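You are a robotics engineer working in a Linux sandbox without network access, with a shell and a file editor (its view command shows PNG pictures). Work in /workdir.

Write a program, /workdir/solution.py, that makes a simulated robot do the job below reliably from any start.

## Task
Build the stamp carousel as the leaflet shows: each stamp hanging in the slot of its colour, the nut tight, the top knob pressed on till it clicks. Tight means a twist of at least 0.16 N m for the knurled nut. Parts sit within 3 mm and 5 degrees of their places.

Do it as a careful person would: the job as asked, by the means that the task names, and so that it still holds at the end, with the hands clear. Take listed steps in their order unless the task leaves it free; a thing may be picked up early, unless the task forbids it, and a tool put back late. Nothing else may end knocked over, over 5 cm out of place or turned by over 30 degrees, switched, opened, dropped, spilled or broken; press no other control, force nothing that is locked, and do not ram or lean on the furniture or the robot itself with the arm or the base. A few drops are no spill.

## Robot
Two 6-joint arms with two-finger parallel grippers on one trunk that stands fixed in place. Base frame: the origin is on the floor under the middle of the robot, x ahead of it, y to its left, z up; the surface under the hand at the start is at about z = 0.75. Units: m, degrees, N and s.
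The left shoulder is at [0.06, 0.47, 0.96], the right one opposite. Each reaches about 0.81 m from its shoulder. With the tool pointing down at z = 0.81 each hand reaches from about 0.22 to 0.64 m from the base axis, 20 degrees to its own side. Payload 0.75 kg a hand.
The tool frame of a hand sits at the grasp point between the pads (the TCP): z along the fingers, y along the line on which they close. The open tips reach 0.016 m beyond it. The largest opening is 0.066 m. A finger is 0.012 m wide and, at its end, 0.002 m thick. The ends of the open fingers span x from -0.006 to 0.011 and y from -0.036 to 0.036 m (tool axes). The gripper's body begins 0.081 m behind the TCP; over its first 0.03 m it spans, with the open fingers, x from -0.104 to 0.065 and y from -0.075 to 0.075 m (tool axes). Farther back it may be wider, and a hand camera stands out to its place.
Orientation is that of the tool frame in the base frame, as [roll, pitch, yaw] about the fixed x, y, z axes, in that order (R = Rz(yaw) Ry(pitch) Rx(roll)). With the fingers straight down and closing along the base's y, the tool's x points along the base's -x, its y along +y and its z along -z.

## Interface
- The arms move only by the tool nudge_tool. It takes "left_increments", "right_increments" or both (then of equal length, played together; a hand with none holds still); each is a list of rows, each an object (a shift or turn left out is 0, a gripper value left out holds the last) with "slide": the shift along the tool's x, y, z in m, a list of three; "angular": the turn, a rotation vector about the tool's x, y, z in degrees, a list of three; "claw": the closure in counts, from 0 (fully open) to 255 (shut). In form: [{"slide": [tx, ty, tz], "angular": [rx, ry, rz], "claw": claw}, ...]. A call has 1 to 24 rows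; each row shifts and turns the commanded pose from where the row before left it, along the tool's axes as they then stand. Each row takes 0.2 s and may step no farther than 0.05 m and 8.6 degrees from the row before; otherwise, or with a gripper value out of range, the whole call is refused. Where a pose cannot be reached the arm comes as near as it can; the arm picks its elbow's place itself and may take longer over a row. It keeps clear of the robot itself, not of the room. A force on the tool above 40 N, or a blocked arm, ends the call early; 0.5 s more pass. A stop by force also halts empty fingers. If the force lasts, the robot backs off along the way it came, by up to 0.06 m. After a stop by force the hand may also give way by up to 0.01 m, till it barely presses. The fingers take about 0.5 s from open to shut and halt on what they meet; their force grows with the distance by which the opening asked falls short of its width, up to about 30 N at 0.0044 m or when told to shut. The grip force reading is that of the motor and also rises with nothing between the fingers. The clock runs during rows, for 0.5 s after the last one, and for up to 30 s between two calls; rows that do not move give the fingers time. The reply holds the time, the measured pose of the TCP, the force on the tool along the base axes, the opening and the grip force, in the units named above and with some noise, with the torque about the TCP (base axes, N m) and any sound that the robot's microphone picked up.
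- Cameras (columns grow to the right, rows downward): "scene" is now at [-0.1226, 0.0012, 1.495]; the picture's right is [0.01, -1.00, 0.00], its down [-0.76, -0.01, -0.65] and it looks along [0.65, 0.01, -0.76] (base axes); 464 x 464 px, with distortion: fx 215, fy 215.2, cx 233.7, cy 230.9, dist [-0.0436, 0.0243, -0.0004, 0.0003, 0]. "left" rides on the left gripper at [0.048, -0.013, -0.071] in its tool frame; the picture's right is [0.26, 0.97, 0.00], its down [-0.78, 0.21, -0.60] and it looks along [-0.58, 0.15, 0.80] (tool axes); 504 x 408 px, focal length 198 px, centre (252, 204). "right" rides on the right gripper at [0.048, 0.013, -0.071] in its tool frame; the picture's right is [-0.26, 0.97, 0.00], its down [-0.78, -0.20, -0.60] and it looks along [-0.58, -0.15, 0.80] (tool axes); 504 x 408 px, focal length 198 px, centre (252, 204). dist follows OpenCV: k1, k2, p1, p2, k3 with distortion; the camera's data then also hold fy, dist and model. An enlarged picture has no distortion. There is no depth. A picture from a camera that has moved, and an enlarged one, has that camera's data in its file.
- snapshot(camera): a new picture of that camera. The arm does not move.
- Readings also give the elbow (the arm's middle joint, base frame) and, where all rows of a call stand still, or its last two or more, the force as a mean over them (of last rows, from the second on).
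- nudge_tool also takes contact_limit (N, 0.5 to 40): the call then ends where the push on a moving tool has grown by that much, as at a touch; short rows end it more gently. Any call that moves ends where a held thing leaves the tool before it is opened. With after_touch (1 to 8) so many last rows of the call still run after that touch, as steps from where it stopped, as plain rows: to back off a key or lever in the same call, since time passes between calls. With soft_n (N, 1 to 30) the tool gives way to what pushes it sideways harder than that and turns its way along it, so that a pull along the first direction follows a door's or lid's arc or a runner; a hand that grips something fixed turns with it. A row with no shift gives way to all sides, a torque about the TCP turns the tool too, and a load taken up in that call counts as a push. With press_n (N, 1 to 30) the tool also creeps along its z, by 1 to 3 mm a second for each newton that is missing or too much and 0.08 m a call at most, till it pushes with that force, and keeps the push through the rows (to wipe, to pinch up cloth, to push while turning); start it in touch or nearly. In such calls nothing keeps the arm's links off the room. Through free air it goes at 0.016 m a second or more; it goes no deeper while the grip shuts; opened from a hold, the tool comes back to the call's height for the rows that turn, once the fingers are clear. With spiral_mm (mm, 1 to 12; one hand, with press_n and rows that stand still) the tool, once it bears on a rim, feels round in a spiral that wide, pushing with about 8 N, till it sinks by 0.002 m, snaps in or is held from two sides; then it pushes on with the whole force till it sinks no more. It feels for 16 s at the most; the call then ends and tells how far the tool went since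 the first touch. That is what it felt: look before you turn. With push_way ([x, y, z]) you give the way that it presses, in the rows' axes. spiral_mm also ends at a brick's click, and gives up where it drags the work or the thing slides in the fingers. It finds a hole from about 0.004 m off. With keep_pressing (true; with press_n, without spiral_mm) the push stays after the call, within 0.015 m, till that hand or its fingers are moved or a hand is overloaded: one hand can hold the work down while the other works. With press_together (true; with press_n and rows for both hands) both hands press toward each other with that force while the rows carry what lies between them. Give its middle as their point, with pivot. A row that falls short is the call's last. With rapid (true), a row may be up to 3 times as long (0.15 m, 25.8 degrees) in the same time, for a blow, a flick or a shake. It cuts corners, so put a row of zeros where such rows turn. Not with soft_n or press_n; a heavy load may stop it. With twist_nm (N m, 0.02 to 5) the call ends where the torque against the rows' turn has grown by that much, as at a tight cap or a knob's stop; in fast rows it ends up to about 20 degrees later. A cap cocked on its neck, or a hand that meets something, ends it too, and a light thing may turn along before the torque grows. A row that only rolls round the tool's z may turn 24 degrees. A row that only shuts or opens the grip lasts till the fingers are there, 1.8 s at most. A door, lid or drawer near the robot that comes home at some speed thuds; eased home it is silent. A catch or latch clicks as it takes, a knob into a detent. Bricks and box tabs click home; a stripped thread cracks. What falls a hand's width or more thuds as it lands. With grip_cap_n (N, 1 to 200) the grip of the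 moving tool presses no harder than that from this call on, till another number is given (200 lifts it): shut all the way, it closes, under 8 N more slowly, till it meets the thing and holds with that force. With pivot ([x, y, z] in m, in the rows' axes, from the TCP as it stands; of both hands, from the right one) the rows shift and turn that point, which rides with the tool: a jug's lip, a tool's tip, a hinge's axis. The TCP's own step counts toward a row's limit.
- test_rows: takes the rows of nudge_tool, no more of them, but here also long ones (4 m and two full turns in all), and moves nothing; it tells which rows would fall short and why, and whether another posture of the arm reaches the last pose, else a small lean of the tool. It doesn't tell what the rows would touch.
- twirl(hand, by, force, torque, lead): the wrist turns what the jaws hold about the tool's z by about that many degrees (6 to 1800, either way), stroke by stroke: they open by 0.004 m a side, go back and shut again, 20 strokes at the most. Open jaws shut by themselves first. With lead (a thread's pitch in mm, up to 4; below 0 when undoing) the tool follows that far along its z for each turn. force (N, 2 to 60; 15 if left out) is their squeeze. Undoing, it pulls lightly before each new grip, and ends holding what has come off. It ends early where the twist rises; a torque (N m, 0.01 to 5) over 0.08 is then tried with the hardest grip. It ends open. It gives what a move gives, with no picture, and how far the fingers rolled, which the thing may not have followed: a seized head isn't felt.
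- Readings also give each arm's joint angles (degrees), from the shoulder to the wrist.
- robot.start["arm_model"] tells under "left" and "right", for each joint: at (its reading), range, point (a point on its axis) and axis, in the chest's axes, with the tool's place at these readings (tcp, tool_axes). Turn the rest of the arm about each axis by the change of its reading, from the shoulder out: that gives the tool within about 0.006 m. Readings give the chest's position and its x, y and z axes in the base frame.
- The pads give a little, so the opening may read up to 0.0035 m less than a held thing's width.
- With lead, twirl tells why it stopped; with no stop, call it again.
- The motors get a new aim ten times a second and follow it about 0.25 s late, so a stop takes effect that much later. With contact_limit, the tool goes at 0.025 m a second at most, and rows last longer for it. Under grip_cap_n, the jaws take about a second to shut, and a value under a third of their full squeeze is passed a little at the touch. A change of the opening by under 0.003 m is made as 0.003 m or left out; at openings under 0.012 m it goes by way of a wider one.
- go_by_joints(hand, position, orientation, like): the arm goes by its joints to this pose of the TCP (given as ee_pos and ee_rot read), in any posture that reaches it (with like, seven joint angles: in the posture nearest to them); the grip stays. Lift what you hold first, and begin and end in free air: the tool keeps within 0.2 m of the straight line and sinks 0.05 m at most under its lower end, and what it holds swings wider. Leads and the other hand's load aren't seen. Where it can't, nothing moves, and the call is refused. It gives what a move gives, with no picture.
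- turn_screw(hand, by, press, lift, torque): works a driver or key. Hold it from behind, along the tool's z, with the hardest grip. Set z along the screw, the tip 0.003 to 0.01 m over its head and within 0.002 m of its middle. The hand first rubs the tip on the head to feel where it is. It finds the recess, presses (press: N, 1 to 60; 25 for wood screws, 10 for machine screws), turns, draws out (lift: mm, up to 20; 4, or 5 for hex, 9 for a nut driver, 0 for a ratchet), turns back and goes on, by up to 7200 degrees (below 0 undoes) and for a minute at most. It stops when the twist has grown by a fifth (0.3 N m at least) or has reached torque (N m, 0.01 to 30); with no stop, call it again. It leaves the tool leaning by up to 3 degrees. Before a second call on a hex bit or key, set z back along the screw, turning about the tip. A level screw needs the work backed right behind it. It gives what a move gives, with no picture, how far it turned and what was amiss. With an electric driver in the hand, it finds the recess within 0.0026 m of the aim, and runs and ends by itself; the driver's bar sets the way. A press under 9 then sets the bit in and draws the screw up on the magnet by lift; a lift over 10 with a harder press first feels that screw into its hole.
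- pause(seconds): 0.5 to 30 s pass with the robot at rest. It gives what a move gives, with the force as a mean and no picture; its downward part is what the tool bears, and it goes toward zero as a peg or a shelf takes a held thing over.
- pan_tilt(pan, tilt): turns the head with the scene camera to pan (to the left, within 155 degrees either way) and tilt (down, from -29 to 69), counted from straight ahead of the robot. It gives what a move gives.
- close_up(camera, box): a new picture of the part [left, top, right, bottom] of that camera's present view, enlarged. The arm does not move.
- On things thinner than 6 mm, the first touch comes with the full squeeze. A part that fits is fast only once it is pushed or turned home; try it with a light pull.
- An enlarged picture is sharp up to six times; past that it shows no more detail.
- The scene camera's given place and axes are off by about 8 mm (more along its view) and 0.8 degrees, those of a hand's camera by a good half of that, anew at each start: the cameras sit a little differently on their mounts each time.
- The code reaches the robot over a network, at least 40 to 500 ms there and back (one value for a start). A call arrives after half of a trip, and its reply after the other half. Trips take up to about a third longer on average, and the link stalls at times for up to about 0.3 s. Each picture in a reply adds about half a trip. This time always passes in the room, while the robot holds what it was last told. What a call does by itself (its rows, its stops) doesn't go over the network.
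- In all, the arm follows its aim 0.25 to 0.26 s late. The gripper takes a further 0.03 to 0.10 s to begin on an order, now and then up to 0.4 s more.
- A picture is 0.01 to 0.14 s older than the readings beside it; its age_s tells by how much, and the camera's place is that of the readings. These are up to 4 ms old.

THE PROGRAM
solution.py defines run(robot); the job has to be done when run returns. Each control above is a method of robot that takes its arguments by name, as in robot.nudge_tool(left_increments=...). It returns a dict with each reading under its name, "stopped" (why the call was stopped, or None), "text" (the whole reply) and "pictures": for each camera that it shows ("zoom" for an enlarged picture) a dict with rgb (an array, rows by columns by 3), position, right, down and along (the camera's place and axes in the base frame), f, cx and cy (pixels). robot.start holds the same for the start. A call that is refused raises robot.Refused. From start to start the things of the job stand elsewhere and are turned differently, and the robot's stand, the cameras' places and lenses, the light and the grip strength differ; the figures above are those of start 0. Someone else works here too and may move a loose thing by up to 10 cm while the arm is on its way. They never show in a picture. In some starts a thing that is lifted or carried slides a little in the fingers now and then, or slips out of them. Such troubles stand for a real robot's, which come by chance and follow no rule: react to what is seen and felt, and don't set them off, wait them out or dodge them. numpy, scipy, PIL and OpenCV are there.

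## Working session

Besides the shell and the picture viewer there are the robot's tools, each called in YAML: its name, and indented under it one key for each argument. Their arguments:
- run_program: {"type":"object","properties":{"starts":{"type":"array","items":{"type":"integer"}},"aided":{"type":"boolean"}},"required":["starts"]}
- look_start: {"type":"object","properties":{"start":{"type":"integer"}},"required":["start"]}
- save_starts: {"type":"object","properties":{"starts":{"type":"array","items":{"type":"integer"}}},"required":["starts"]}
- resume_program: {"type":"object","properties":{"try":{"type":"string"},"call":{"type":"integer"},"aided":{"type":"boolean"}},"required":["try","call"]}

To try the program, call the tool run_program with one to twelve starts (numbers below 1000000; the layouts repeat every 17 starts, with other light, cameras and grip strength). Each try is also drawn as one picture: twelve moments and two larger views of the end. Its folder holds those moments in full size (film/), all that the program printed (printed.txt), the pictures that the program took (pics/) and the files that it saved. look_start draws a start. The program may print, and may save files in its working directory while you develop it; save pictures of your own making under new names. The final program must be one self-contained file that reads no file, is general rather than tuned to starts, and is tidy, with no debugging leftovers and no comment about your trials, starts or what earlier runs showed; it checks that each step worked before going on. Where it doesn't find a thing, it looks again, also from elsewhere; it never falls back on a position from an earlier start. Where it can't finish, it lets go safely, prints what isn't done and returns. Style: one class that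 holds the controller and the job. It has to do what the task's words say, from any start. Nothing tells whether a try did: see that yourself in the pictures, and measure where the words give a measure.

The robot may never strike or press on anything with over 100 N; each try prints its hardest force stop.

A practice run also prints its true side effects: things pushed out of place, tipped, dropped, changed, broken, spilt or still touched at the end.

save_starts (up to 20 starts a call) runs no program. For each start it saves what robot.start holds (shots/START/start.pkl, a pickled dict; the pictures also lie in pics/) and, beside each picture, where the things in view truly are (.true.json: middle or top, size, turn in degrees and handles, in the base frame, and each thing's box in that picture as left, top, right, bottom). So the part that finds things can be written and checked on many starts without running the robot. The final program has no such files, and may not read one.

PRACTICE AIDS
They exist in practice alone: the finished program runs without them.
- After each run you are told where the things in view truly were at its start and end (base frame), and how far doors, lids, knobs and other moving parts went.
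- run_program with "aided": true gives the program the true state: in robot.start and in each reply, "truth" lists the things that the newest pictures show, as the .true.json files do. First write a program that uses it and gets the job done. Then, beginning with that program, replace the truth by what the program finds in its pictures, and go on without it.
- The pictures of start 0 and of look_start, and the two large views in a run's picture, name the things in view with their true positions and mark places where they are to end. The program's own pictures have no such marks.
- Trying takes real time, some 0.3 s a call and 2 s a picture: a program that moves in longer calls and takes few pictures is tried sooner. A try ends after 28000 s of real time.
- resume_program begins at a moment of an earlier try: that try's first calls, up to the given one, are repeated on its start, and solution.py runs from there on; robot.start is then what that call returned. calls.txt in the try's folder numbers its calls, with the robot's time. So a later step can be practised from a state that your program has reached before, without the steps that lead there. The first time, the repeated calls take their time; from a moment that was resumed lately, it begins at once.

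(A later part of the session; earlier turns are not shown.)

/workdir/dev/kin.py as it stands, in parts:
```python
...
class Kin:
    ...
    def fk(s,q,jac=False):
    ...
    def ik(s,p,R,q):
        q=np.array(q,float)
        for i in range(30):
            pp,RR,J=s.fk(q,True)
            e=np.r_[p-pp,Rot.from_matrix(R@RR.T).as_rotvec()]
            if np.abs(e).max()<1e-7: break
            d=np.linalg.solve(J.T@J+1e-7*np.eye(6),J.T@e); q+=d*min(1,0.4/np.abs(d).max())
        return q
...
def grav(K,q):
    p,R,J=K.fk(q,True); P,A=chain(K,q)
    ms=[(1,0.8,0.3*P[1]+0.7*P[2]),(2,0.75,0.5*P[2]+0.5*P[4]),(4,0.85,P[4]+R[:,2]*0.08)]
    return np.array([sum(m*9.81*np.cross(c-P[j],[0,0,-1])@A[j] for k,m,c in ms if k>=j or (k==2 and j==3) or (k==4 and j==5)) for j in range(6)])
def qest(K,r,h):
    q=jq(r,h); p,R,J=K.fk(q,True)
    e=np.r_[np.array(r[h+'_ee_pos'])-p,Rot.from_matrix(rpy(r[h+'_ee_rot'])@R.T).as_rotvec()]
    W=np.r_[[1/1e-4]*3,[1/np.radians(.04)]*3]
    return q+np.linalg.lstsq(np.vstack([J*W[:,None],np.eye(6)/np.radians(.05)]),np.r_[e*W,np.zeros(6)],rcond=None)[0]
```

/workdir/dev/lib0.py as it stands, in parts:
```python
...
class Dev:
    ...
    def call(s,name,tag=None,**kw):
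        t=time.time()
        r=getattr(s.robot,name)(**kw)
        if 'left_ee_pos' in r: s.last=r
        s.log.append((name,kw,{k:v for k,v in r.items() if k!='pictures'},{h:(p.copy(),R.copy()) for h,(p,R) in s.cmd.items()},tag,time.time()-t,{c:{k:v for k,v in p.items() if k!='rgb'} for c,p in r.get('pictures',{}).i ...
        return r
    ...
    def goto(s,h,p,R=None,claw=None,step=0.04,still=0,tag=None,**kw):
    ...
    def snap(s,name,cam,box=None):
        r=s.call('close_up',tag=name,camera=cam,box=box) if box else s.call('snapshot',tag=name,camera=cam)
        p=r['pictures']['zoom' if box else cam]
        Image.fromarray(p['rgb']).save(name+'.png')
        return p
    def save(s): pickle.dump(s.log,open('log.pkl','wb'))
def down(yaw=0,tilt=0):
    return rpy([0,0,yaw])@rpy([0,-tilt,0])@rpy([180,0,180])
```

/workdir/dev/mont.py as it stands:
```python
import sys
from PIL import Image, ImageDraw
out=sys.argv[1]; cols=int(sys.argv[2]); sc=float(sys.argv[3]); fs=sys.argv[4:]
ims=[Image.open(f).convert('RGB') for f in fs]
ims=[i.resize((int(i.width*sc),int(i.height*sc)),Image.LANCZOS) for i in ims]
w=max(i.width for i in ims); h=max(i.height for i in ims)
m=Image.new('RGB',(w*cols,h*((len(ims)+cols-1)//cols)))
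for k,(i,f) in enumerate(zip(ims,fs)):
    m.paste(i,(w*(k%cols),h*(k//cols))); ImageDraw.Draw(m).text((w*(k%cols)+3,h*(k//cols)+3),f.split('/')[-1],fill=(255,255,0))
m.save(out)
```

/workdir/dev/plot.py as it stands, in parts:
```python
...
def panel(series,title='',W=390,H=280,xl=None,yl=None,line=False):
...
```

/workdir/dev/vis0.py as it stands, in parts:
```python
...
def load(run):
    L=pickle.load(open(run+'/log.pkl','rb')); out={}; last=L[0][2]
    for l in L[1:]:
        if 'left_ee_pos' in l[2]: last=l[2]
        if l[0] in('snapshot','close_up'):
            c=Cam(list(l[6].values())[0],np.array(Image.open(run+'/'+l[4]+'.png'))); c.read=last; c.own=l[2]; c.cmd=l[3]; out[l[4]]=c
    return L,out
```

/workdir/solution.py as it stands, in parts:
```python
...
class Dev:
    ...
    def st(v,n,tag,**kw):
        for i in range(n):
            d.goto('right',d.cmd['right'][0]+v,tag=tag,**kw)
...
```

View /workdir/pics/m.png

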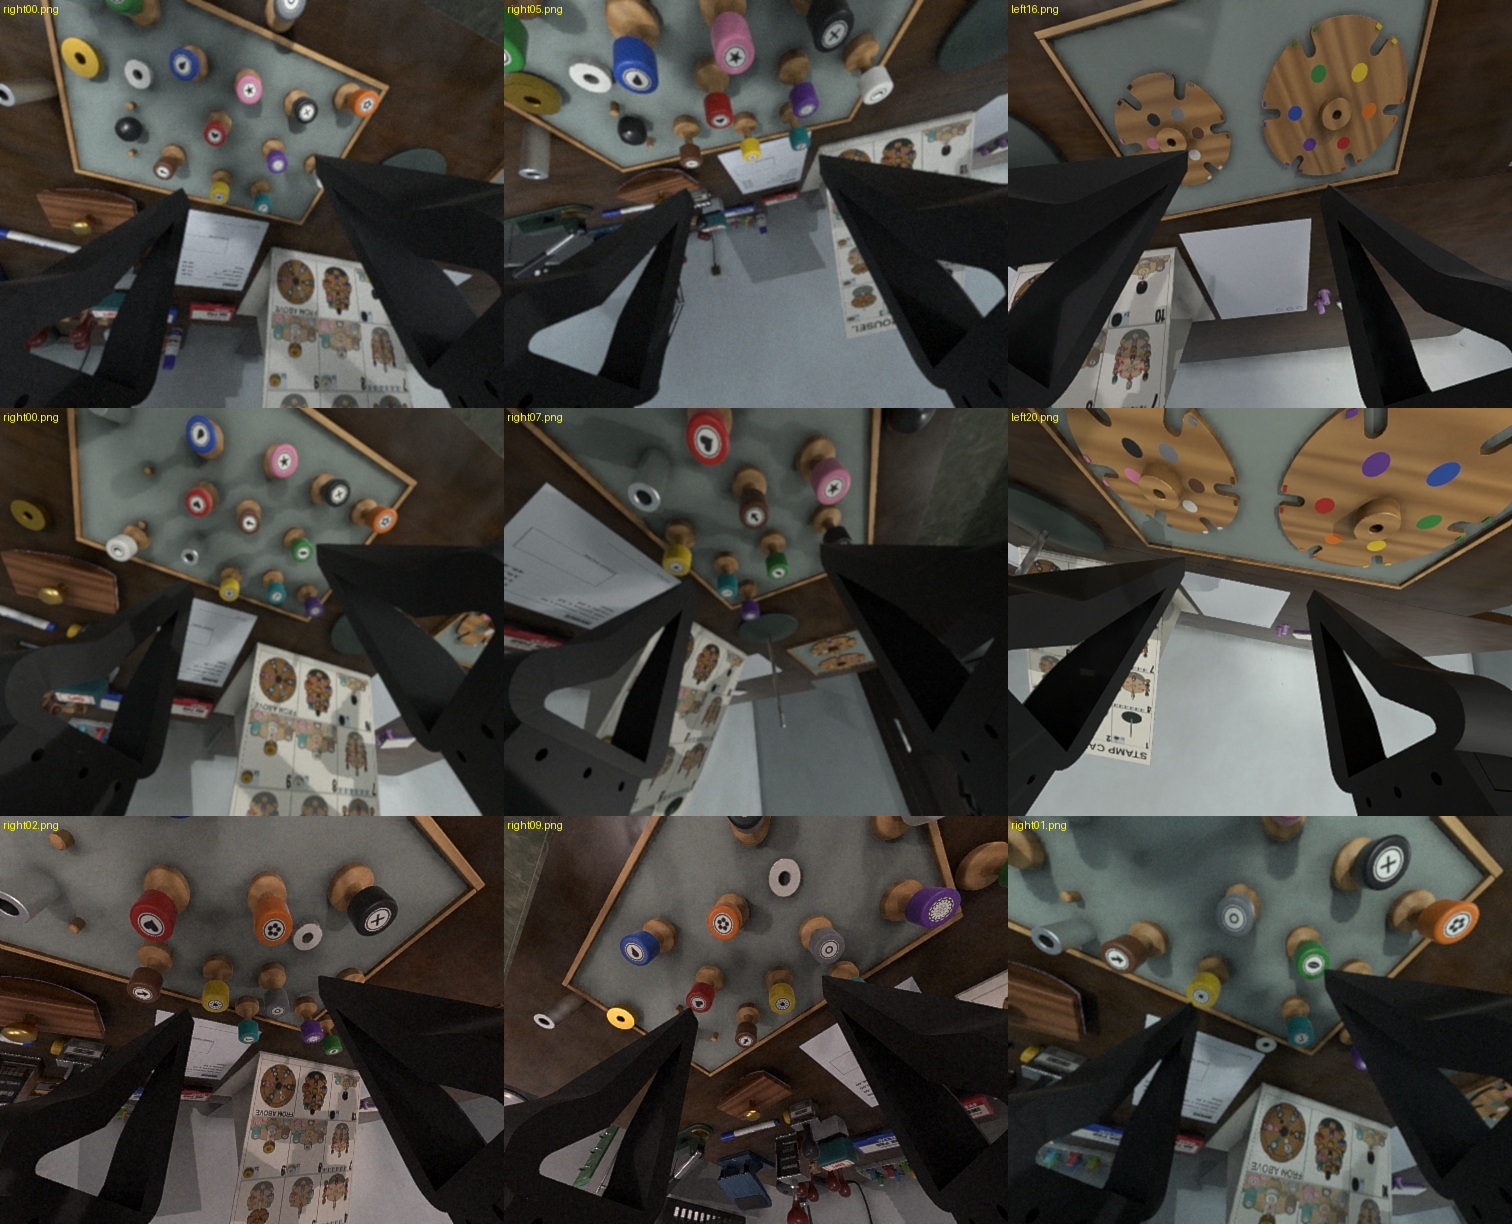

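```bash
cd /workdir; cat dev/lib0.py > solution.py; cat >> solution.py <<'E'
def run(robot):
    d=Dev(robot)
    T=robot.start['truth']
    foot=np.array([t['centre'] for t in T if t['name']=='carousel foot'][0])
    sh=np.array([0.06,0.47]); u=np.r_[foot[:2]-sh,0]; u/=np.linalg.norm(u); az=np.degrees(np.arctan2(u[1],u[0]))
    R=down(az,48)
    P=np.r_[foot[:2],0.86]
    d.goto('right',[0.22,-0.55,1.05],down())
    d.goto('left',P-0.08*u+[0,0,0.15],R)
    d.goto('left',P-0.07*u,R,still=2); d.snap('a','left')
    d.goto('left',P+0.008*u,R,step=0.015,still=2); d.snap('b','left')
    def F(tag):
        r=d.call('pause',seconds=1.0); print(tag,r['left_ee_pos'],r['left_ft_force'],r['left_torque'],r['left_width'])
    r=d.goto('left',P+0.008*u+[0,0,0.04],R,step=0.01,still=2); F('up free')
    r=d.goto('left',P+0.008*u,R,step=0.01,still=2); F('down free')
    r=d.goto('left',P+0.008*u,R,claw=255,still=4); print(r['text'][:300]); d.snap('c','left')
    r=d.goto('left',P+0.008*u+[0,0,0.06],R,step=0.01,still=2); F('up held'); d.snap('d','left'); d.snap('sd','scene',[190,190,290,290])
    r=d.goto('left',P+0.008*u+[-0.11,0,0.06],R,step=0.01,still=2); F('moved')
    r=d.goto('left',P+0.008*u+[-0.11,0,0.0],R,step=0.005,still=2); F('down'); d.snap('e','left')
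    r=d.goto('left',P+0.008*u+[-0.11,0,0.0],R,claw=0,still=4)
    d.goto('left',P-0.07*u+[-0.11,0,0.1],R)
    d.save()
E
```

```text
(no output)
```

run_program:
  starts: [0]
  aided: true

```text
start 0: the program ran to its end; ended at 36 s after 23 calls; force stops 1, the hardest at 40 N; side effects: none; picture: runs/009_start0/film.png
truly, at the start (base frame, m): carousel foot middle [0.494, -0.01, 0.839], turned -68.0 degrees; short sleeve middle [0.375, -0.424, 0.773], turned 49.0 degrees; large slotted disc middle [0.472, 0.395, 0.764], turned -88.0 degrees; knob stamp middle [0.428, -0.317, 0.781], turned -70.0 degrees; knob stamp middle [0.381, -0.13, 0.781], turned -174.0 degrees; knob stamp middle [0.513, -0.257, 0.781], turned -16.0 degrees; knob stamp middle [0.458, -0.412, 0.781], turned 74.0 degrees; knob stamp middle [0.397, -0.264, 0.781], turned -150.0 degrees; knob stamp middle [0.525, -0.138, 0.781], turned 23.0 degrees; long sleeve middle [0.469, -0.362, 0.78], turned 140.0 degrees; small slotted disc middle [0.454, 0.24, 0.764], turned -2.0 degrees; knob stamp middle [0.334, -0.207, 0.776], turned -102.0 degrees; knob stamp middle [0.513, -0.201, 0.781], turned -53.0 degrees; knob stamp middle [0.455, -0.145, 0.781], turned -16.0 degrees; knob stamp middle [0.579, -0.322, 0.776], turned 66.0 degrees; knob stamp middle [0.482, -0.306, 0.781], turned 147.0 degrees
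truly, at the end (base frame, m): carousel foot middle [0.48, -0.005, 0.839], turned -66.0 degrees; short sleeve middle [0.375, -0.424, 0.773], turned 49.0 degrees; large slotted disc middle [0.472, 0.395, 0.764], turned -88.0 degrees; knob stamp middle [0.428, -0.317, 0.781], turned -70.0 degrees; knob stamp middle [0.381, -0.13, 0.781], turned -174.0 degrees; knob stamp middle [0.513, -0.257, 0.781], turned -16.0 degrees; knob stamp middle [0.458, -0.412, 0.781], turned 74.0 degrees; knob stamp middle [0.397, -0.264, 0.781], turned -150.0 degrees; knob stamp middle [0.525, -0.138, 0.781], turned 23.0 degrees; long sleeve middle [0.469, -0.362, 0.78], turned 140.0 degrees; small slotted disc middle [0.454, 0.24, 0.764], turned -2.0 degrees; knob stamp middle [0.334, -0.207, 0.776], turned -102.0 degrees; knob stamp middle [0.513, -0.201, 0.781], turned -53.0 degrees; knob stamp middle [0.455, -0.145, 0.781], turned -16.0 degrees; knob stamp middle [0.579, -0.322, 0.776], turned 66.0 degrees; knob stamp middle [0.482, -0.306, 0.781], turned 147.0 degrees
up free [0.4954, -0.0136, 0.8778] [-1.8, 0.8, -6.8] [-0.16, -0.21, -0.04] 0.0661
down free [0.5004, -0.0192, 0.8698] [-1.9, 0.6, 4.3] [0.24, 0.15, -0.03] 0.0661
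clock: 18.9
left_ee_pos: [0.5025, -0.0167, 0.868]
left_ee_rot: [-179.7, 48.4, 132.3]
left_ft_force: [-6.6, 7.0, 1.7]
left_mean force: [-5.67, 5.72, 2.61]
left_torque: [-0.2, -0.21, 0.02]
left_width: 0.004
left_finger_force: 30.1
left_joint angles: [47.6, 41.9, 0.0, 76.5, 1.5, 13.3, -1.6]
left_elbow:
up held [0.4928, -0.0078, 0.8676] [7.4, -9.4, -19.5] [-0.28, -0.33, 0.0] 0.004
STOP stopped in row 3 (left hand): the force on the tool passed its limit at 40 N (the readings are from after the stop); the commanded pose is now the measured one
moved [0.4862, -0.008, 0.8673] [-13.6, 13.6, 0.1] [-0.18, -0.27, 0.0] 0.004
down [0.497, -0.0171, 0.8572] [1.1, -3.2, 19.2] [0.47, 0.42, 0.0] 0.0018
```

```bash
cd /workdir; python3 dev/mont.py pics/m.png 3 1 runs/009_start0/{a,b,c,d,sd,e}.png
```

```text
(no output)
```

View /workdir/pics/m.png

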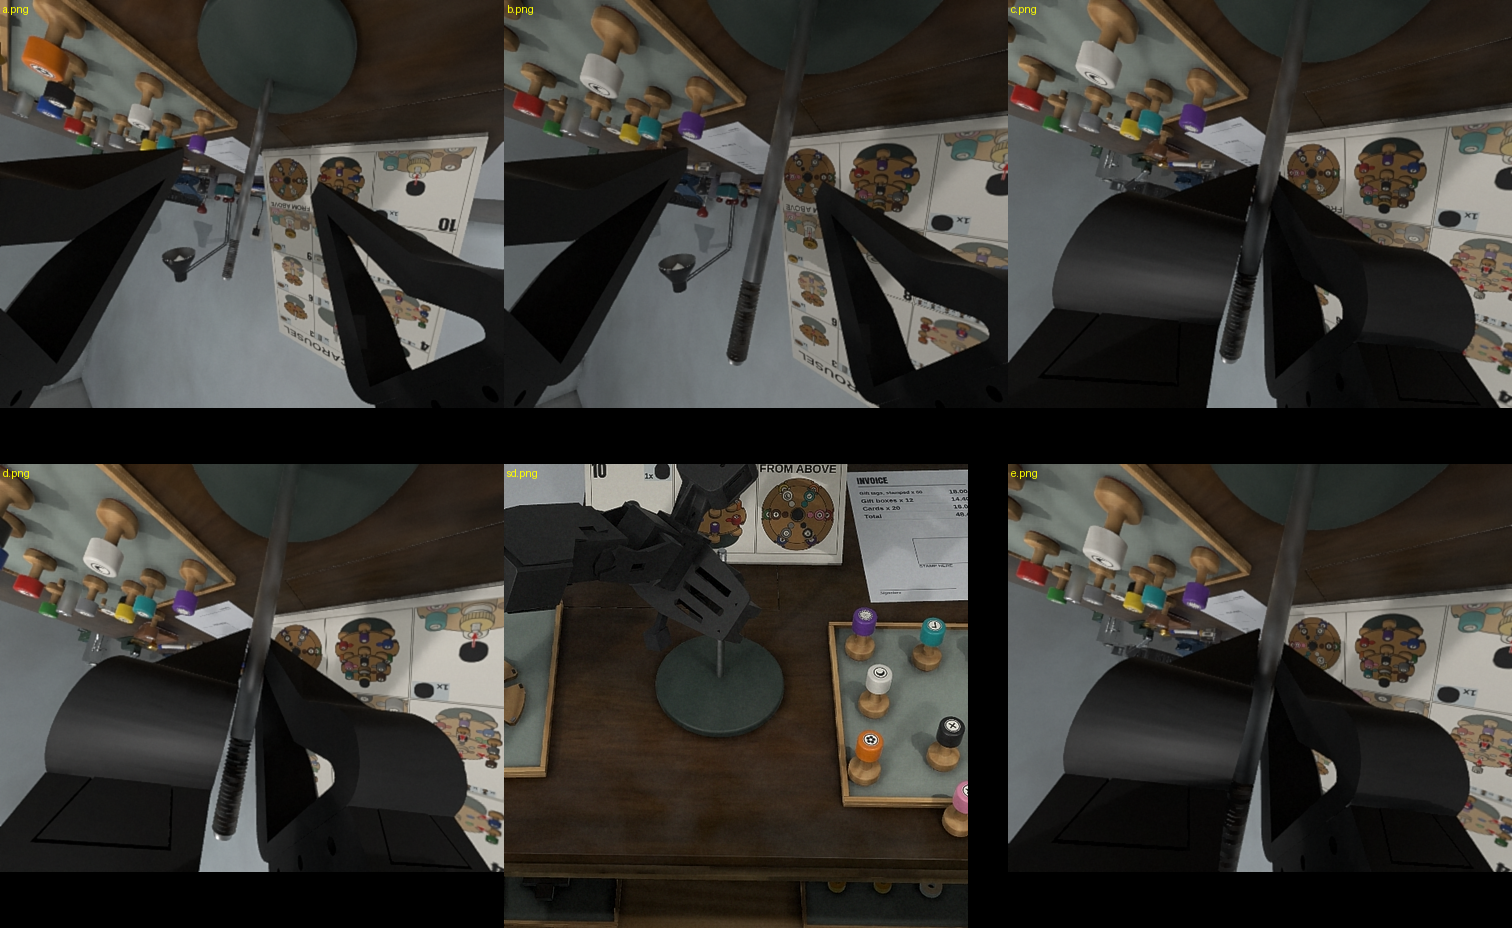

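```bash
cd /workdir; cat dev/lib0.py dev/kin.py > solution.py; cat >> solution.py <<'E'
def run(robot):
    d=Dev(robot); st=robot.start; rng=np.random.default_rng(int(st['left_ee_pos'][0]*1e4))
    out=[]
    for h,sg in (('left',1),('right',-1)):
        K=Kin(st['arm_model'][h],np.array(st['chest position'])); sh=np.array([.06,.47*sg])
        for k in range(9):
            tilt=rng.uniform(0,40); z=rng.uniform(.89,.97)
            dmax=np.sqrt(.59**2-(z+.2*np.cos(np.radians(tilt))-.96)**2)+.2*np.sin(np.radians(tilt))
            dist=rng.uniform(.33,dmax) if k%2 else dmax-rng.uniform(0,.03)
            az=-sg*rng.uniform(-10,15); 
            if dist>.55: az=-sg*rng.uniform(25,35); z=max(z,.97); dist-=.015
            p=np.r_[sh+dist*np.array([np.cos(np.radians(az)),np.sin(np.radians(az))]),z]; R=down(az,tilt)
            if p[0]>0.62: p[0]=0.62
            q=K.ik(p,R,[np.radians(abs(az)),.3,1.2,0,.5,0])
            try:
                r=d.call('go_by_joints',hand=h,position=p.tolist(),orientation=Rot.from_matrix(R).as_euler('xyz',degrees=True).tolist(),like=np.degrees(np.insert(q,2,0)).tolist())
            except robot.Refused as e:
                print('refused',e); continue
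            if k==0: print(r['text'][:200])
            d.cmd[h]=(p,R); out.append((h,'gbj',q,r))
            r=d.call('pause',seconds=0.6); out.append((h,'pause',q,r))
            for m in range(4):
                dq=np.radians([1.,2.2,2,1.5,1.5,1.5])*rng.choice([-1,1],6) if m%2==0 else -2*dq
                q=q+dq; p2,R2=K.fk(q)
                r=d.goto(h,p2,R2,step=0.012,still=2); out.append((h,'nudge',q,r))
                if m%2: 
                    q=q-dq/2
        d.goto(h,np.r_[0.25,.5*sg,1.05],down())
    pickle.dump((out,{k:v for k,v in st.items() if k!='pictures'}),open('out.pkl','wb'))
    d.save()
E
```

```text
(no output)
```

run_program:
  starts: [0,7,14]
  aided: true

```text
start 0: the program ran to its end; ended at 198 s after 110 calls; force stops 0; side effects: none; picture: runs/010_start0/film.png
truly, at the start (base frame, m): carousel foot middle [0.494, -0.01, 0.839], turned -68.0 degrees; short sleeve middle [0.375, -0.424, 0.773], turned 49.0 degrees; large slotted disc middle [0.472, 0.395, 0.764], turned -88.0 degrees; knob stamp middle [0.428, -0.317, 0.781], turned -70.0 degrees; knob stamp middle [0.381, -0.13, 0.781], turned -174.0 degrees; knob stamp middle [0.513, -0.257, 0.781], turned -16.0 degrees; knob stamp middle [0.458, -0.412, 0.781], turned 74.0 degrees; knob stamp middle [0.397, -0.264, 0.781], turned -150.0 degrees; knob stamp middle [0.525, -0.138, 0.781], turned 23.0 degrees; long sleeve middle [0.469, -0.362, 0.78], turned 140.0 degrees; small slotted disc middle [0.454, 0.24, 0.764], turned -2.0 degrees; knob stamp middle [0.334, -0.207, 0.776], turned -102.0 degrees; knob stamp middle [0.513, -0.201, 0.781], turned -53.0 degrees; knob stamp middle [0.455, -0.145, 0.781], turned -16.0 degrees; knob stamp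 middle [0.579, -0.322, 0.776], turned 66.0 degrees; knob stamp middle [0.482, -0.306, 0.781], turned 147.0 degrees
truly, at the end (base frame, m): carousel foot middle [0.494, -0.01, 0.839], turned -68.0 degrees; short sleeve middle [0.375, -0.424, 0.773], turned 49.0 degrees; large slotted disc middle [0.472, 0.395, 0.764], turned -88.0 degrees; knob stamp middle [0.428, -0.317, 0.781], turned -70.0 degrees; knob stamp middle [0.381, -0.13, 0.781], turned -174.0 degrees; knob stamp middle [0.513, -0.257, 0.781], turned -16.0 degrees; knob stamp middle [0.458, -0.412, 0.781], turned 74.0 degrees; knob stamp middle [0.397, -0.264, 0.781], turned -150.0 degrees; knob stamp middle [0.525, -0.138, 0.781], turned 23.0 degrees; long sleeve middle [0.469, -0.362, 0.78], turned 140.0 degrees; small slotted disc middle [0.454, 0.24, 0.764], turned -2.0 degrees; knob stamp middle [0.334, -0.207, 0.776], turned -102.0 degrees; knob stamp middle [0.513, -0.201, 0.781], turned -53.0 degrees; knob stamp middle [0.455, -0.145, 0.781], turned -16.0 degrees; knob stamp middle [0.579, -0.322, 0.776], turned 66.0 degrees; knob stamp middle [0.482, -0.306, 0.781], turned 147.0 degrees
clock: 1.5
left_ee_pos: [0.6027, 0.1611, 0.9655]
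left_ee_rot: [-179.9, 21.5, 150.7]
left_ft_force: [5.7, -3.4, 6.5]
left_torque: [0.01, 0.25, 0.01]
left_width: 0.0661
left_finger_force: 0.0
left_joint
clock: 97.3
left_ee_pos: [0.2516, 0.5033, 1.0482]
left_ee_rot: [-179.9, -0.7, -179.8]
left_ft_force: [4.9, -0.8, 1.7]
left_torque: [0.12, -0.26, 0.02]
left_width: 0.0661
left_finger_force: 0.1
left_jo

start 7: the program ran to its end; ended at 204 s after 110 calls; force stops 0; side effects: none; picture: runs/010_start7/film.png
truly, at the start (base frame, m): carousel foot middle [0.453, 0.202, 0.839], turned 115.0 degrees; short sleeve middle [0.523, -0.141, 0.768], turned -109.0 degrees; large slotted disc middle [0.45, 0.543, 0.764], turned -93.0 degrees; knob stamp middle [0.487, -0.22, 0.781], turned -105.0 degrees; knob stamp middle [0.347, 0.055, 0.781], turned -53.0 degrees; knob stamp middle [0.463, -0.057, 0.781], turned -16.0 degrees; knob stamp middle [0.405, -0.001, 0.781], turned 21.0 degrees; knob stamp middle [0.321, -0.107, 0.781], turned -11.0 degrees; knob stamp middle [0.463, 0.055, 0.781], turned 95.0 degrees; long sleeve middle [0.32, -0.205, 0.78], turned -110.0 degrees; small slotted disc middle [0.441, 0.376, 0.764], turned -93.0 degrees; knob stamp middle [0.282, 0.001, 0.776], turned -56.0 degrees; knob stamp middle [0.463, -0.001, 0.781], turned -53.0 degrees; knob stamp middle [0.405, 0.055, 0.781], turned -16.0 degrees; knob stamp middle [0.463, -0.113, 0.781], turned 21.0 degrees; knob stamp middle [0.405, -0.057, 0.781], turned 58.0 degrees
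truly, at the end (base frame, m): carousel foot middle [0.453, 0.202, 0.839], turned 115.0 degrees; short sleeve middle [0.523, -0.141, 0.768], turned -109.0 degrees; large slotted disc middle [0.45, 0.543, 0.764], turned -93.0 degrees; knob stamp middle [0.487, -0.22, 0.781], turned -105.0 degrees; knob stamp middle [0.347, 0.055, 0.781], turned -53.0 degrees; knob stamp middle [0.463, -0.057, 0.781], turned -16.0 degrees; knob stamp middle [0.405, -0.001, 0.781], turned 21.0 degrees; knob stamp middle [0.321, -0.107, 0.781], turned -11.0 degrees; knob stamp middle [0.463, 0.055, 0.781], turned 95.0 degrees; long sleeve middle [0.32, -0.205, 0.78], turned -110.0 degrees; small slotted disc middle [0.441, 0.376, 0.764], turned -93.0 degrees; knob stamp middle [0.282, 0.001, 0.776], turned -56.0 degrees; knob stamp middle [0.463, -0.001, 0.781], turned -53.0 degrees; knob stamp middle [0.405, 0.055, 0.781], turned -16.0 degrees; knob stamp middle [0.463, -0.113, 0.781], turned 21.0 degrees; knob stamp middle [0.405, -0.057, 0.781], turned 58.0 degrees
clock: 1.5
left_ee_pos: [0.525, 0.1981, 0.9622]
left_ee_rot: [180.0, 3.5, 150.0]
left_ft_force: [-19.7, 11.2, -5.7]
left_torque: [0.12, 0.26, 0.02]
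left_width: 0.0659
left_finger_force: 0.0
left_joint
clock: 104.3
left_ee_pos: [0.2527, 0.5006, 1.047]
left_ee_rot: [-180.0, -0.7, 179.9]
left_ft_force: [8.0, 0.0, 2.7]
left_torque: [0.04, -0.26, 0.03]
left_width: 0.0659
left_finger_force: 0.0
left_join

start 14: the program ran to its end; ended at 227 s after 110 calls; force stops 0; side effects: none; picture: runs/010_start14/film.png
truly, at the start (base frame, m): carousel foot middle [0.539, 0.21, 0.839], turned 158.0 degrees; short sleeve middle [0.439, -0.251, 0.768], turned 156.0 degrees; large slotted disc middle [0.476, 0.587, 0.764], turned -81.0 degrees; knob stamp middle [0.455, -0.113, 0.781], turned -90.0 degrees; knob stamp middle [0.579, 0.031, 0.776], turned 89.0 degrees; knob stamp middle [0.513, -0.057, 0.781], turned -16.0 degrees; knob stamp middle [0.459, 0.017, 0.781], turned -136.0 degrees; knob stamp middle [0.343, -0.253, 0.776], turned 132.0 degrees; knob stamp middle [0.513, 0.055, 0.781], turned 95.0 degrees; long sleeve middle [0.339, -0.204, 0.775], turned 109.0 degrees; small slotted disc middle [0.474, 0.428, 0.764], turned -161.0 degrees; knob stamp middle [0.397, -0.057, 0.781], turned -90.0 degrees; knob stamp middle [0.513, -0.001, 0.781], turned -53.0 degrees; knob stamp middle [0.457, 0.069, 0.781], turned -13.0 degrees; knob stamp middle [0.45, -0.192, 0.781], turned -27.0 degrees; knob stamp middle [0.455, -0.057, 0.781], turned 58.0 degrees
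truly, at the end (base frame, m): carousel foot middle [0.539, 0.21, 0.839], turned 158.0 degrees; short sleeve middle [0.439, -0.251, 0.768], turned 156.0 degrees; large slotted disc middle [0.476, 0.587, 0.764], turned -81.0 degrees; knob stamp middle [0.455, -0.113, 0.781], turned -90.0 degrees; knob stamp middle [0.579, 0.031, 0.776], turned 89.0 degrees; knob stamp middle [0.513, -0.057, 0.781], turned -16.0 degrees; knob stamp middle [0.459, 0.017, 0.781], turned -136.0 degrees; knob stamp middle [0.343, -0.253, 0.776], turned 132.0 degrees; knob stamp middle [0.513, 0.055, 0.781], turned 95.0 degrees; long sleeve middle [0.339, -0.204, 0.775], turned 109.0 degrees; small slotted disc middle [0.474, 0.428, 0.764], turned -161.0 degrees; knob stamp middle [0.397, -0.057, 0.781], turned -90.0 degrees; knob stamp middle [0.513, -0.001, 0.781], turned -53.0 degrees; knob stamp middle [0.457, 0.069, 0.781], turned -13.0 degrees; knob stamp middle [0.45, -0.192, 0.781], turned -27.0 degrees; knob stamp middle [0.455, -0.057, 0.781], turned 58.0 degrees
clock: 1.6
left_ee_pos: [0.5199, 0.1946, 0.962]
left_ee_rot: [-180.0, 2.1, 149.5]
left_ft_force: [-19.1, 11.5, -4.7]
left_torque: [0.14, 0.32, 0.04]
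left_width: 0.0659
left_finger_force: 0.1
left_join
clock: 110.2
left_ee_pos: [0.2511, 0.4988, 1.0471]
left_ee_rot: [-179.8, -0.7, 180.0]
left_ft_force: [7.7, 0.5, 2.5]
left_torque: [0.02, -0.25, -0.02]
left_width: 0.0659
left_finger_force: 0.1
left_jo
```

```bash
cd /workdir; cat > dev/an6.py <<'E'
import sys; sys.path.insert(0,'dev')
from kin import *; import pickle, plot
np.set_printoptions(suppress=True,precision=2,linewidth=220)
ps=[[] for j in range(6)]
for s in (0,7,14):
    out,st=pickle.load(open(f'runs/010_start{s}/out.pkl','rb'))
    for h in('left','right'):
        K=Kin(st['arm_model'][h],np.array(st['chest position'])); rows=[]
        prev=None
        for hh,kind,q,r in out:
            if hh!=h: continue
            qm=qest(K,r,h); e=np.degrees(q-qm); dq=np.degrees(qm-prev) if prev is not None else np.zeros(6); prev=qm
            rows.append((kind,e,dq,grav(K,qm)))
            if s==0 and h=='left' and len(rows)<20: print(kind,e,dq,np.degrees(qm),r['clock'],r['stopped'])
        for j in range(6):
            ser=[]
            for kind in('nudge','gbj'):
                for sg in(1,-1):
                    a=np.array([(g[j],e[j]) for k,e,dq,g in rows if k==kind and dq[j]*sg>0.3]).reshape(-1,2); ser.append((a[:,0],a[:,1]))
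            if j in (0,3,5): ser=[(np.arange(len(b))*1.,b) for a,b in ser]
            ps[j].append(plot.panel(ser,f'{s} {h} j{j}',W=260,H=200,yl=[(-.6,.6),(-3,1.5),(-1.5,1),(-1.5,1.5),(-1,1),(-1.5,1.5)][j]))
plot.save(sum(ps,[]),6)
E
python3 dev/an6.py
```

```text
gbj [-0.13 -0.2  -0.36  0.03  0.   -0.35] [0. 0. 0. 0. 0. 0.] [29.65 44.19 42.39 -0.02 71.98  0.29] 1.5 None
pause [-0.12 -0.21 -0.49  0.    0.17 -0.3 ] [-0.01  0.02  0.13  0.03 -0.16 -0.05] [29.64 44.21 42.52  0.   71.82  0.24] 2.8 None
nudge [-0.09 -2.43  0.86 -0.19 -0.78  0.19] [-1.03  0.02  0.66 -1.31 -0.56  1.01] [28.61 44.23 43.17 -1.31 71.26  1.25] 4.2 None
nudge [ 0.04 -0.22 -1.21  0.33  0.16 -0.28] [ 1.87  2.19 -1.94  2.49  2.06 -2.53] [30.48 46.42 41.24  1.18 73.32 -1.28] 6.0 None
nudge [ 0.03 -0.33 -0.08 -0.13 -0.21  0.43] [ 0.02  0.1   2.87  0.46 -2.63  2.28] [30.49 46.52 44.11  1.63 70.69  1.01] 7.5 None
nudge [-0.38 -2.12 -2.59 -0.04  0.94 -0.45] [-1.59 -2.61 -1.49 -3.09  1.85 -2.11] [28.9  43.92 42.62 -1.46 72.54 -1.1 ] 10.0 None
gbj [ 0.16 -2.92  0.16 -0.01 -0.15  0.08] [ 5.09 -3.11  9.89  1.46 -3.26  0.97] [33.99 40.8  52.5   0.01 69.28 -0.13] 11.1 None
pause [ 0.14 -2.71 -0.27  0.01 -0.   -0.03] [ 0.02 -0.21  0.42 -0.01 -0.15  0.11] [34.01 40.6  52.93 -0.01 69.13 -0.02] 12.3 None
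nudge [-0.08 -2.84  0.12 -0.21 -0.51 -0.14] [-0.78 -2.07  1.62 -1.28 -1.   -1.4 ] [33.23 38.53 54.54 -1.29 68.13 -1.42] 13.8 None
nudge [ 0.05 -0.83  0.05  0.19 -0.52  0.12] [ 1.86  2.38 -3.93  2.6   3.01  2.74] [35.1  40.91 50.61  1.31 71.14  1.32] 15.6 None
nudge [-0.13 -2.67 -0.14 -0.01 -0.18  0.01] [-1.82 -2.55  4.19  0.2  -0.34  0.11] [33.28 38.36 54.8   1.51 70.8   1.43] 17.3 None
nudge [-0.05 -0.32 -0.98  0.01 -0.32 -0.41] [ 1.92  2.04 -3.16 -3.02 -2.85 -2.58] [35.2  40.41 51.64 -1.51 67.95 -1.14] 18.9 None
gbj [-0.22 -0.31 -1.03  0.5  -0.55 -0.08] [-4.66  2.49 -3.45  0.93 -7.72  1.34] [30.54 42.89 48.19 -0.58 60.23  0.19] 19.9 None
pause [-0.2  -0.37 -0.9   0.21 -0.33 -0.08] [-0.02  0.06 -0.13  0.29 -0.22  0.01] [30.52 42.95 48.06 -0.29 60.01  0.2 ] 21.2 None
nudge [ 0.04 -2.71 -1.08  0.41 -0.17 -0.07] [ 0.76  0.14 -1.82  1.3  -1.66  1.49] [31.28 43.09 46.24  1.01 58.35  1.69] 23.0 None
nudge [ 0.12 -0.25 -0.36 -0.18  0.1   0.34] [-2.07  1.93  3.28 -2.41  2.73 -3.41] [29.2  45.03 49.52 -1.41 61.08 -1.72] 25.8 None
nudge [ 0.09 -0.38 -0.34  0.   -0.34  0.01] [ 0.03  0.13 -0.01  2.82 -2.56  0.33] [29.23 45.16 49.5   1.41 58.51 -1.39] 27.2 None
nudge [ 0.25 -3.14 -0.44 -0.15 -0.24  0.31] [ 1.84 -1.65 -3.9  -2.84  2.91  2.7 ] [31.07 43.52 45.6  -1.43 61.42  1.3 ] 29.6 None
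gbj [ 0.14 -2.57 -0.17  0.11  0.12 -0.02] [  2.75 -12.46  25.13   1.32  -7.47  -1.34] [33.82 31.05 70.73 -0.1  53.95 -0.04] 31.0 None
```

View /workdir/pics/a.png

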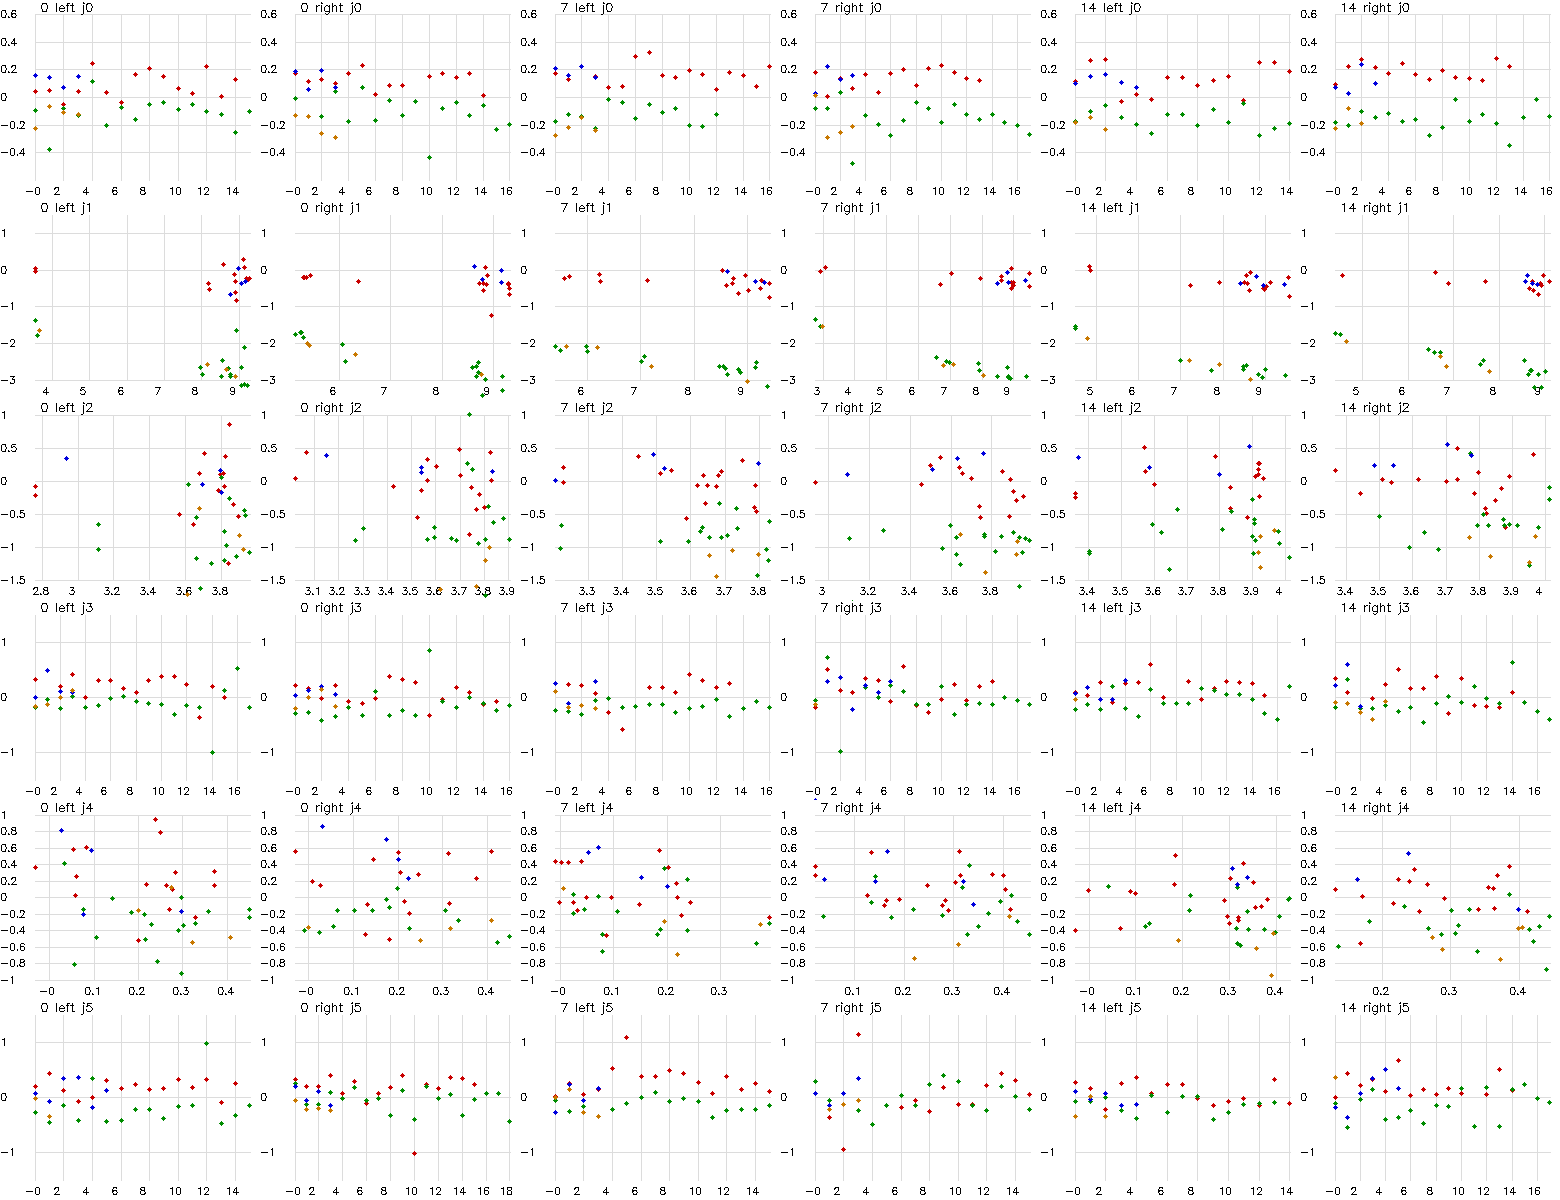

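```bash
cd /workdir; cat dev/lib0.py dev/kin.py > solution.py; cat >> solution.py <<'E'
def band(g):
    c=np.array([0,-0.3-0.143*g[1],-0.11*g[2],0,-0.2*g[4],0]); w=np.array([.16,.5+.083*abs(g[1]),.25+.11*abs(g[2]),.18,.3,.18])
    return np.radians(c),np.radians(w)
def run(robot):
    d=Dev(robot); st=robot.start; rng=np.random.default_rng(int(st['left_ee_pos'][0]*1e4))
    out=[]
    for h,sg in (('left',1),('right',-1)):
        K=Kin(st['arm_model'][h],np.array(st['chest position'])); sh=np.array([.06,.47*sg])
        def go(qt,kind):
            qm=qest(K,d.last,h); c,w=band(grav(K,qt)); dr=np.clip((qt-qm)/np.radians(.05),-1,1)
            qc=qt+c+w*dr; p,R=K.fk(qc)
            try:
                r=d.call('go_by_joints',hand=h,position=p.tolist(),orientation=Rot.from_matrix(R).as_euler('xyz',degrees=True).tolist(),like=np.degrees(np.insert(qc,2,0)).tolist())
            except robot.Refused as e:
                print('refused',e); return
            d.cmd[h]=(p,R)
            r2=d.call('pause',seconds=0.5); r3=d.call('pause',seconds=1.5) if kind=='long' else None
            out.append((h,kind,qt,qm,qc,r,r2,r3))
        for k in range(5):
            tilt=rng.uniform(0,40); z=rng.uniform(.89,.97)
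            dmax=np.sqrt(.595**2-(z+.2*np.cos(np.radians(tilt))-.96)**2)+.2*np.sin(np.radians(tilt))
            dist=rng.uniform(.33,dmax-.02) if k%2 else dmax-rng.uniform(0.005,.03)
            az=-sg*rng.uniform(-10,15); 
            if dist>.55: az=-sg*rng.uniform(25,30); z=max(z,.97); dist-=.015
            p=np.r_[sh+dist*np.array([np.cos(np.radians(az)),np.sin(np.radians(az))]),z]; R=down(az,tilt)
            q=K.ik(p,R,[np.radians(abs(az)),.3,1.2,0,.5,0])
            go(q,'far')
            for m in range(4):
                qt=K.ik(p+rng.normal(size=3)*(0.005 if m%2 else 0.0015),R,q)
                go(qt,'long' if m==0 else 'first'); go(qt,'second')
        d.goto(h,np.r_[0.25,.5*sg,1.05],down())
    pickle.dump((out,{k:v for k,v in st.items() if k!='pictures'}),open('out.pkl','wb'))
E
```

```text
(no output)
```

run_program:
  starts: [0,7]
  aided: true

```text
start 0: the program ran to its end; ended at 221 s after 192 calls; force stops 0; side effects: none; picture: runs/011_start0/film.png
truly, at the start (base frame, m): carousel foot middle [0.494, -0.01, 0.839], turned -68.0 degrees; short sleeve middle [0.375, -0.424, 0.773], turned 49.0 degrees; large slotted disc middle [0.472, 0.395, 0.764], turned -88.0 degrees; knob stamp middle [0.428, -0.317, 0.781], turned -70.0 degrees; knob stamp middle [0.381, -0.13, 0.781], turned -174.0 degrees; knob stamp middle [0.513, -0.257, 0.781], turned -16.0 degrees; knob stamp middle [0.458, -0.412, 0.781], turned 74.0 degrees; knob stamp middle [0.397, -0.264, 0.781], turned -150.0 degrees; knob stamp middle [0.525, -0.138, 0.781], turned 23.0 degrees; long sleeve middle [0.469, -0.362, 0.78], turned 140.0 degrees; small slotted disc middle [0.454, 0.24, 0.764], turned -2.0 degrees; knob stamp middle [0.334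, -0.207, 0.776], turned -102.0 degrees; knob stamp middle [0.513, -0.201, 0.781], turned -53.0 degrees; knob stamp middle [0.455, -0.145, 0.781], turned -16.0 degrees; knob stamp middle [0.579, -0.322, 0.776], turned 66.0 degrees; knob stamp middle [0.482, -0.306, 0.781], turned 147.0 degrees
truly, at the end (base frame, m): carousel foot middle [0.494, -0.01, 0.839], turned -68.0 degrees; short sleeve middle [0.375, -0.424, 0.773], turned 49.0 degrees; large slotted disc middle [0.472, 0.395, 0.764], turned -88.0 degrees; knob stamp middle [0.428, -0.317, 0.781], turned -70.0 degrees; knob stamp middle [0.381, -0.13, 0.781], turned -174.0 degrees; knob stamp middle [0.513, -0.257, 0.781], turned -16.0 degrees; knob stamp middle [0.458, -0.412, 0.781], turned 74.0 degrees; knob stamp middle [0.397, -0.264, 0.781], turned -150.0 degrees; knob stamp middle [0.525, -0.138, 0.781], turned 23.0 degrees; long sleeve middle [0.469, -0.362, 0.78], turned 140.0 degrees; small slotted disc middle [0.454, 0.24, 0.764], turned -2.0 degrees; knob stamp middle [0.334, -0.207, 0.776], turned -102.0 degrees; knob stamp middle [0.513, -0.201, 0.781], turned -53.0 degrees; knob stamp middle [0.455, -0.145, 0.781], turned -16.0 degrees; knob stamp middle [0.579, -0.322, 0.776], turned 66.0 degrees; knob stamp middle [0.482, -0.306, 0.781], turned 147.0 degrees

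start 7: the program ran to its end; ended at 245 s after 192 calls; force stops 0; side effects: none; picture: runs/011_start7/film.png
truly, at the start (base frame, m): carousel foot middle [0.453, 0.202, 0.839], turned 115.0 degrees; short sleeve middle [0.523, -0.141, 0.768], turned -109.0 degrees; large slotted disc middle [0.45, 0.543, 0.764], turned -93.0 degrees; knob stamp middle [0.487, -0.22, 0.781], turned -105.0 degrees; knob stamp middle [0.347, 0.055, 0.781], turned -53.0 degrees; knob stamp middle [0.463, -0.057, 0.781], turned -16.0 degrees; knob stamp middle [0.405, -0.001, 0.781], turned 21.0 degrees; knob stamp middle [0.321, -0.107, 0.781], turned -11.0 degrees; knob stamp middle [0.463, 0.055, 0.781], turned 95.0 degrees; long sleeve middle [0.32, -0.205, 0.78], turned -110.0 degrees; small slotted disc middle [0.441, 0.376, 0.764], turned -93.0 degrees; knob stamp middle [0.282, 0.001, 0.776], turned -56.0 degrees; knob stamp middle [0.463, -0.001, 0.781], turned -53.0 degrees; knob stamp middle [0.405, 0.055, 0.781], turned -16.0 degrees; knob stamp middle [0.463, -0.113, 0.781], turned 21.0 degrees; knob stamp middle [0.405, -0.057, 0.781], turned 58.0 degrees
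truly, at the end (base frame, m): carousel foot middle [0.453, 0.202, 0.839], turned 115.0 degrees; short sleeve middle [0.523, -0.141, 0.768], turned -109.0 degrees; large slotted disc middle [0.45, 0.543, 0.764], turned -93.0 degrees; knob stamp middle [0.487, -0.22, 0.781], turned -105.0 degrees; knob stamp middle [0.347, 0.055, 0.781], turned -53.0 degrees; knob stamp middle [0.463, -0.057, 0.781], turned -16.0 degrees; knob stamp middle [0.405, -0.001, 0.781], turned 21.0 degrees; knob stamp middle [0.321, -0.107, 0.781], turned -11.0 degrees; knob stamp middle [0.463, 0.055, 0.781], turned 95.0 degrees; long sleeve middle [0.32, -0.205, 0.78], turned -110.0 degrees; small slotted disc middle [0.441, 0.376, 0.764], turned -93.0 degrees; knob stamp middle [0.282, 0.001, 0.776], turned -56.0 degrees; knob stamp middle [0.463, -0.001, 0.781], turned -53.0 degrees; knob stamp middle [0.405, 0.055, 0.781], turned -16.0 degrees; knob stamp middle [0.463, -0.113, 0.781], turned 21.0 degrees; knob stamp middle [0.405, -0.057, 0.781], turned 58.0 degrees
```

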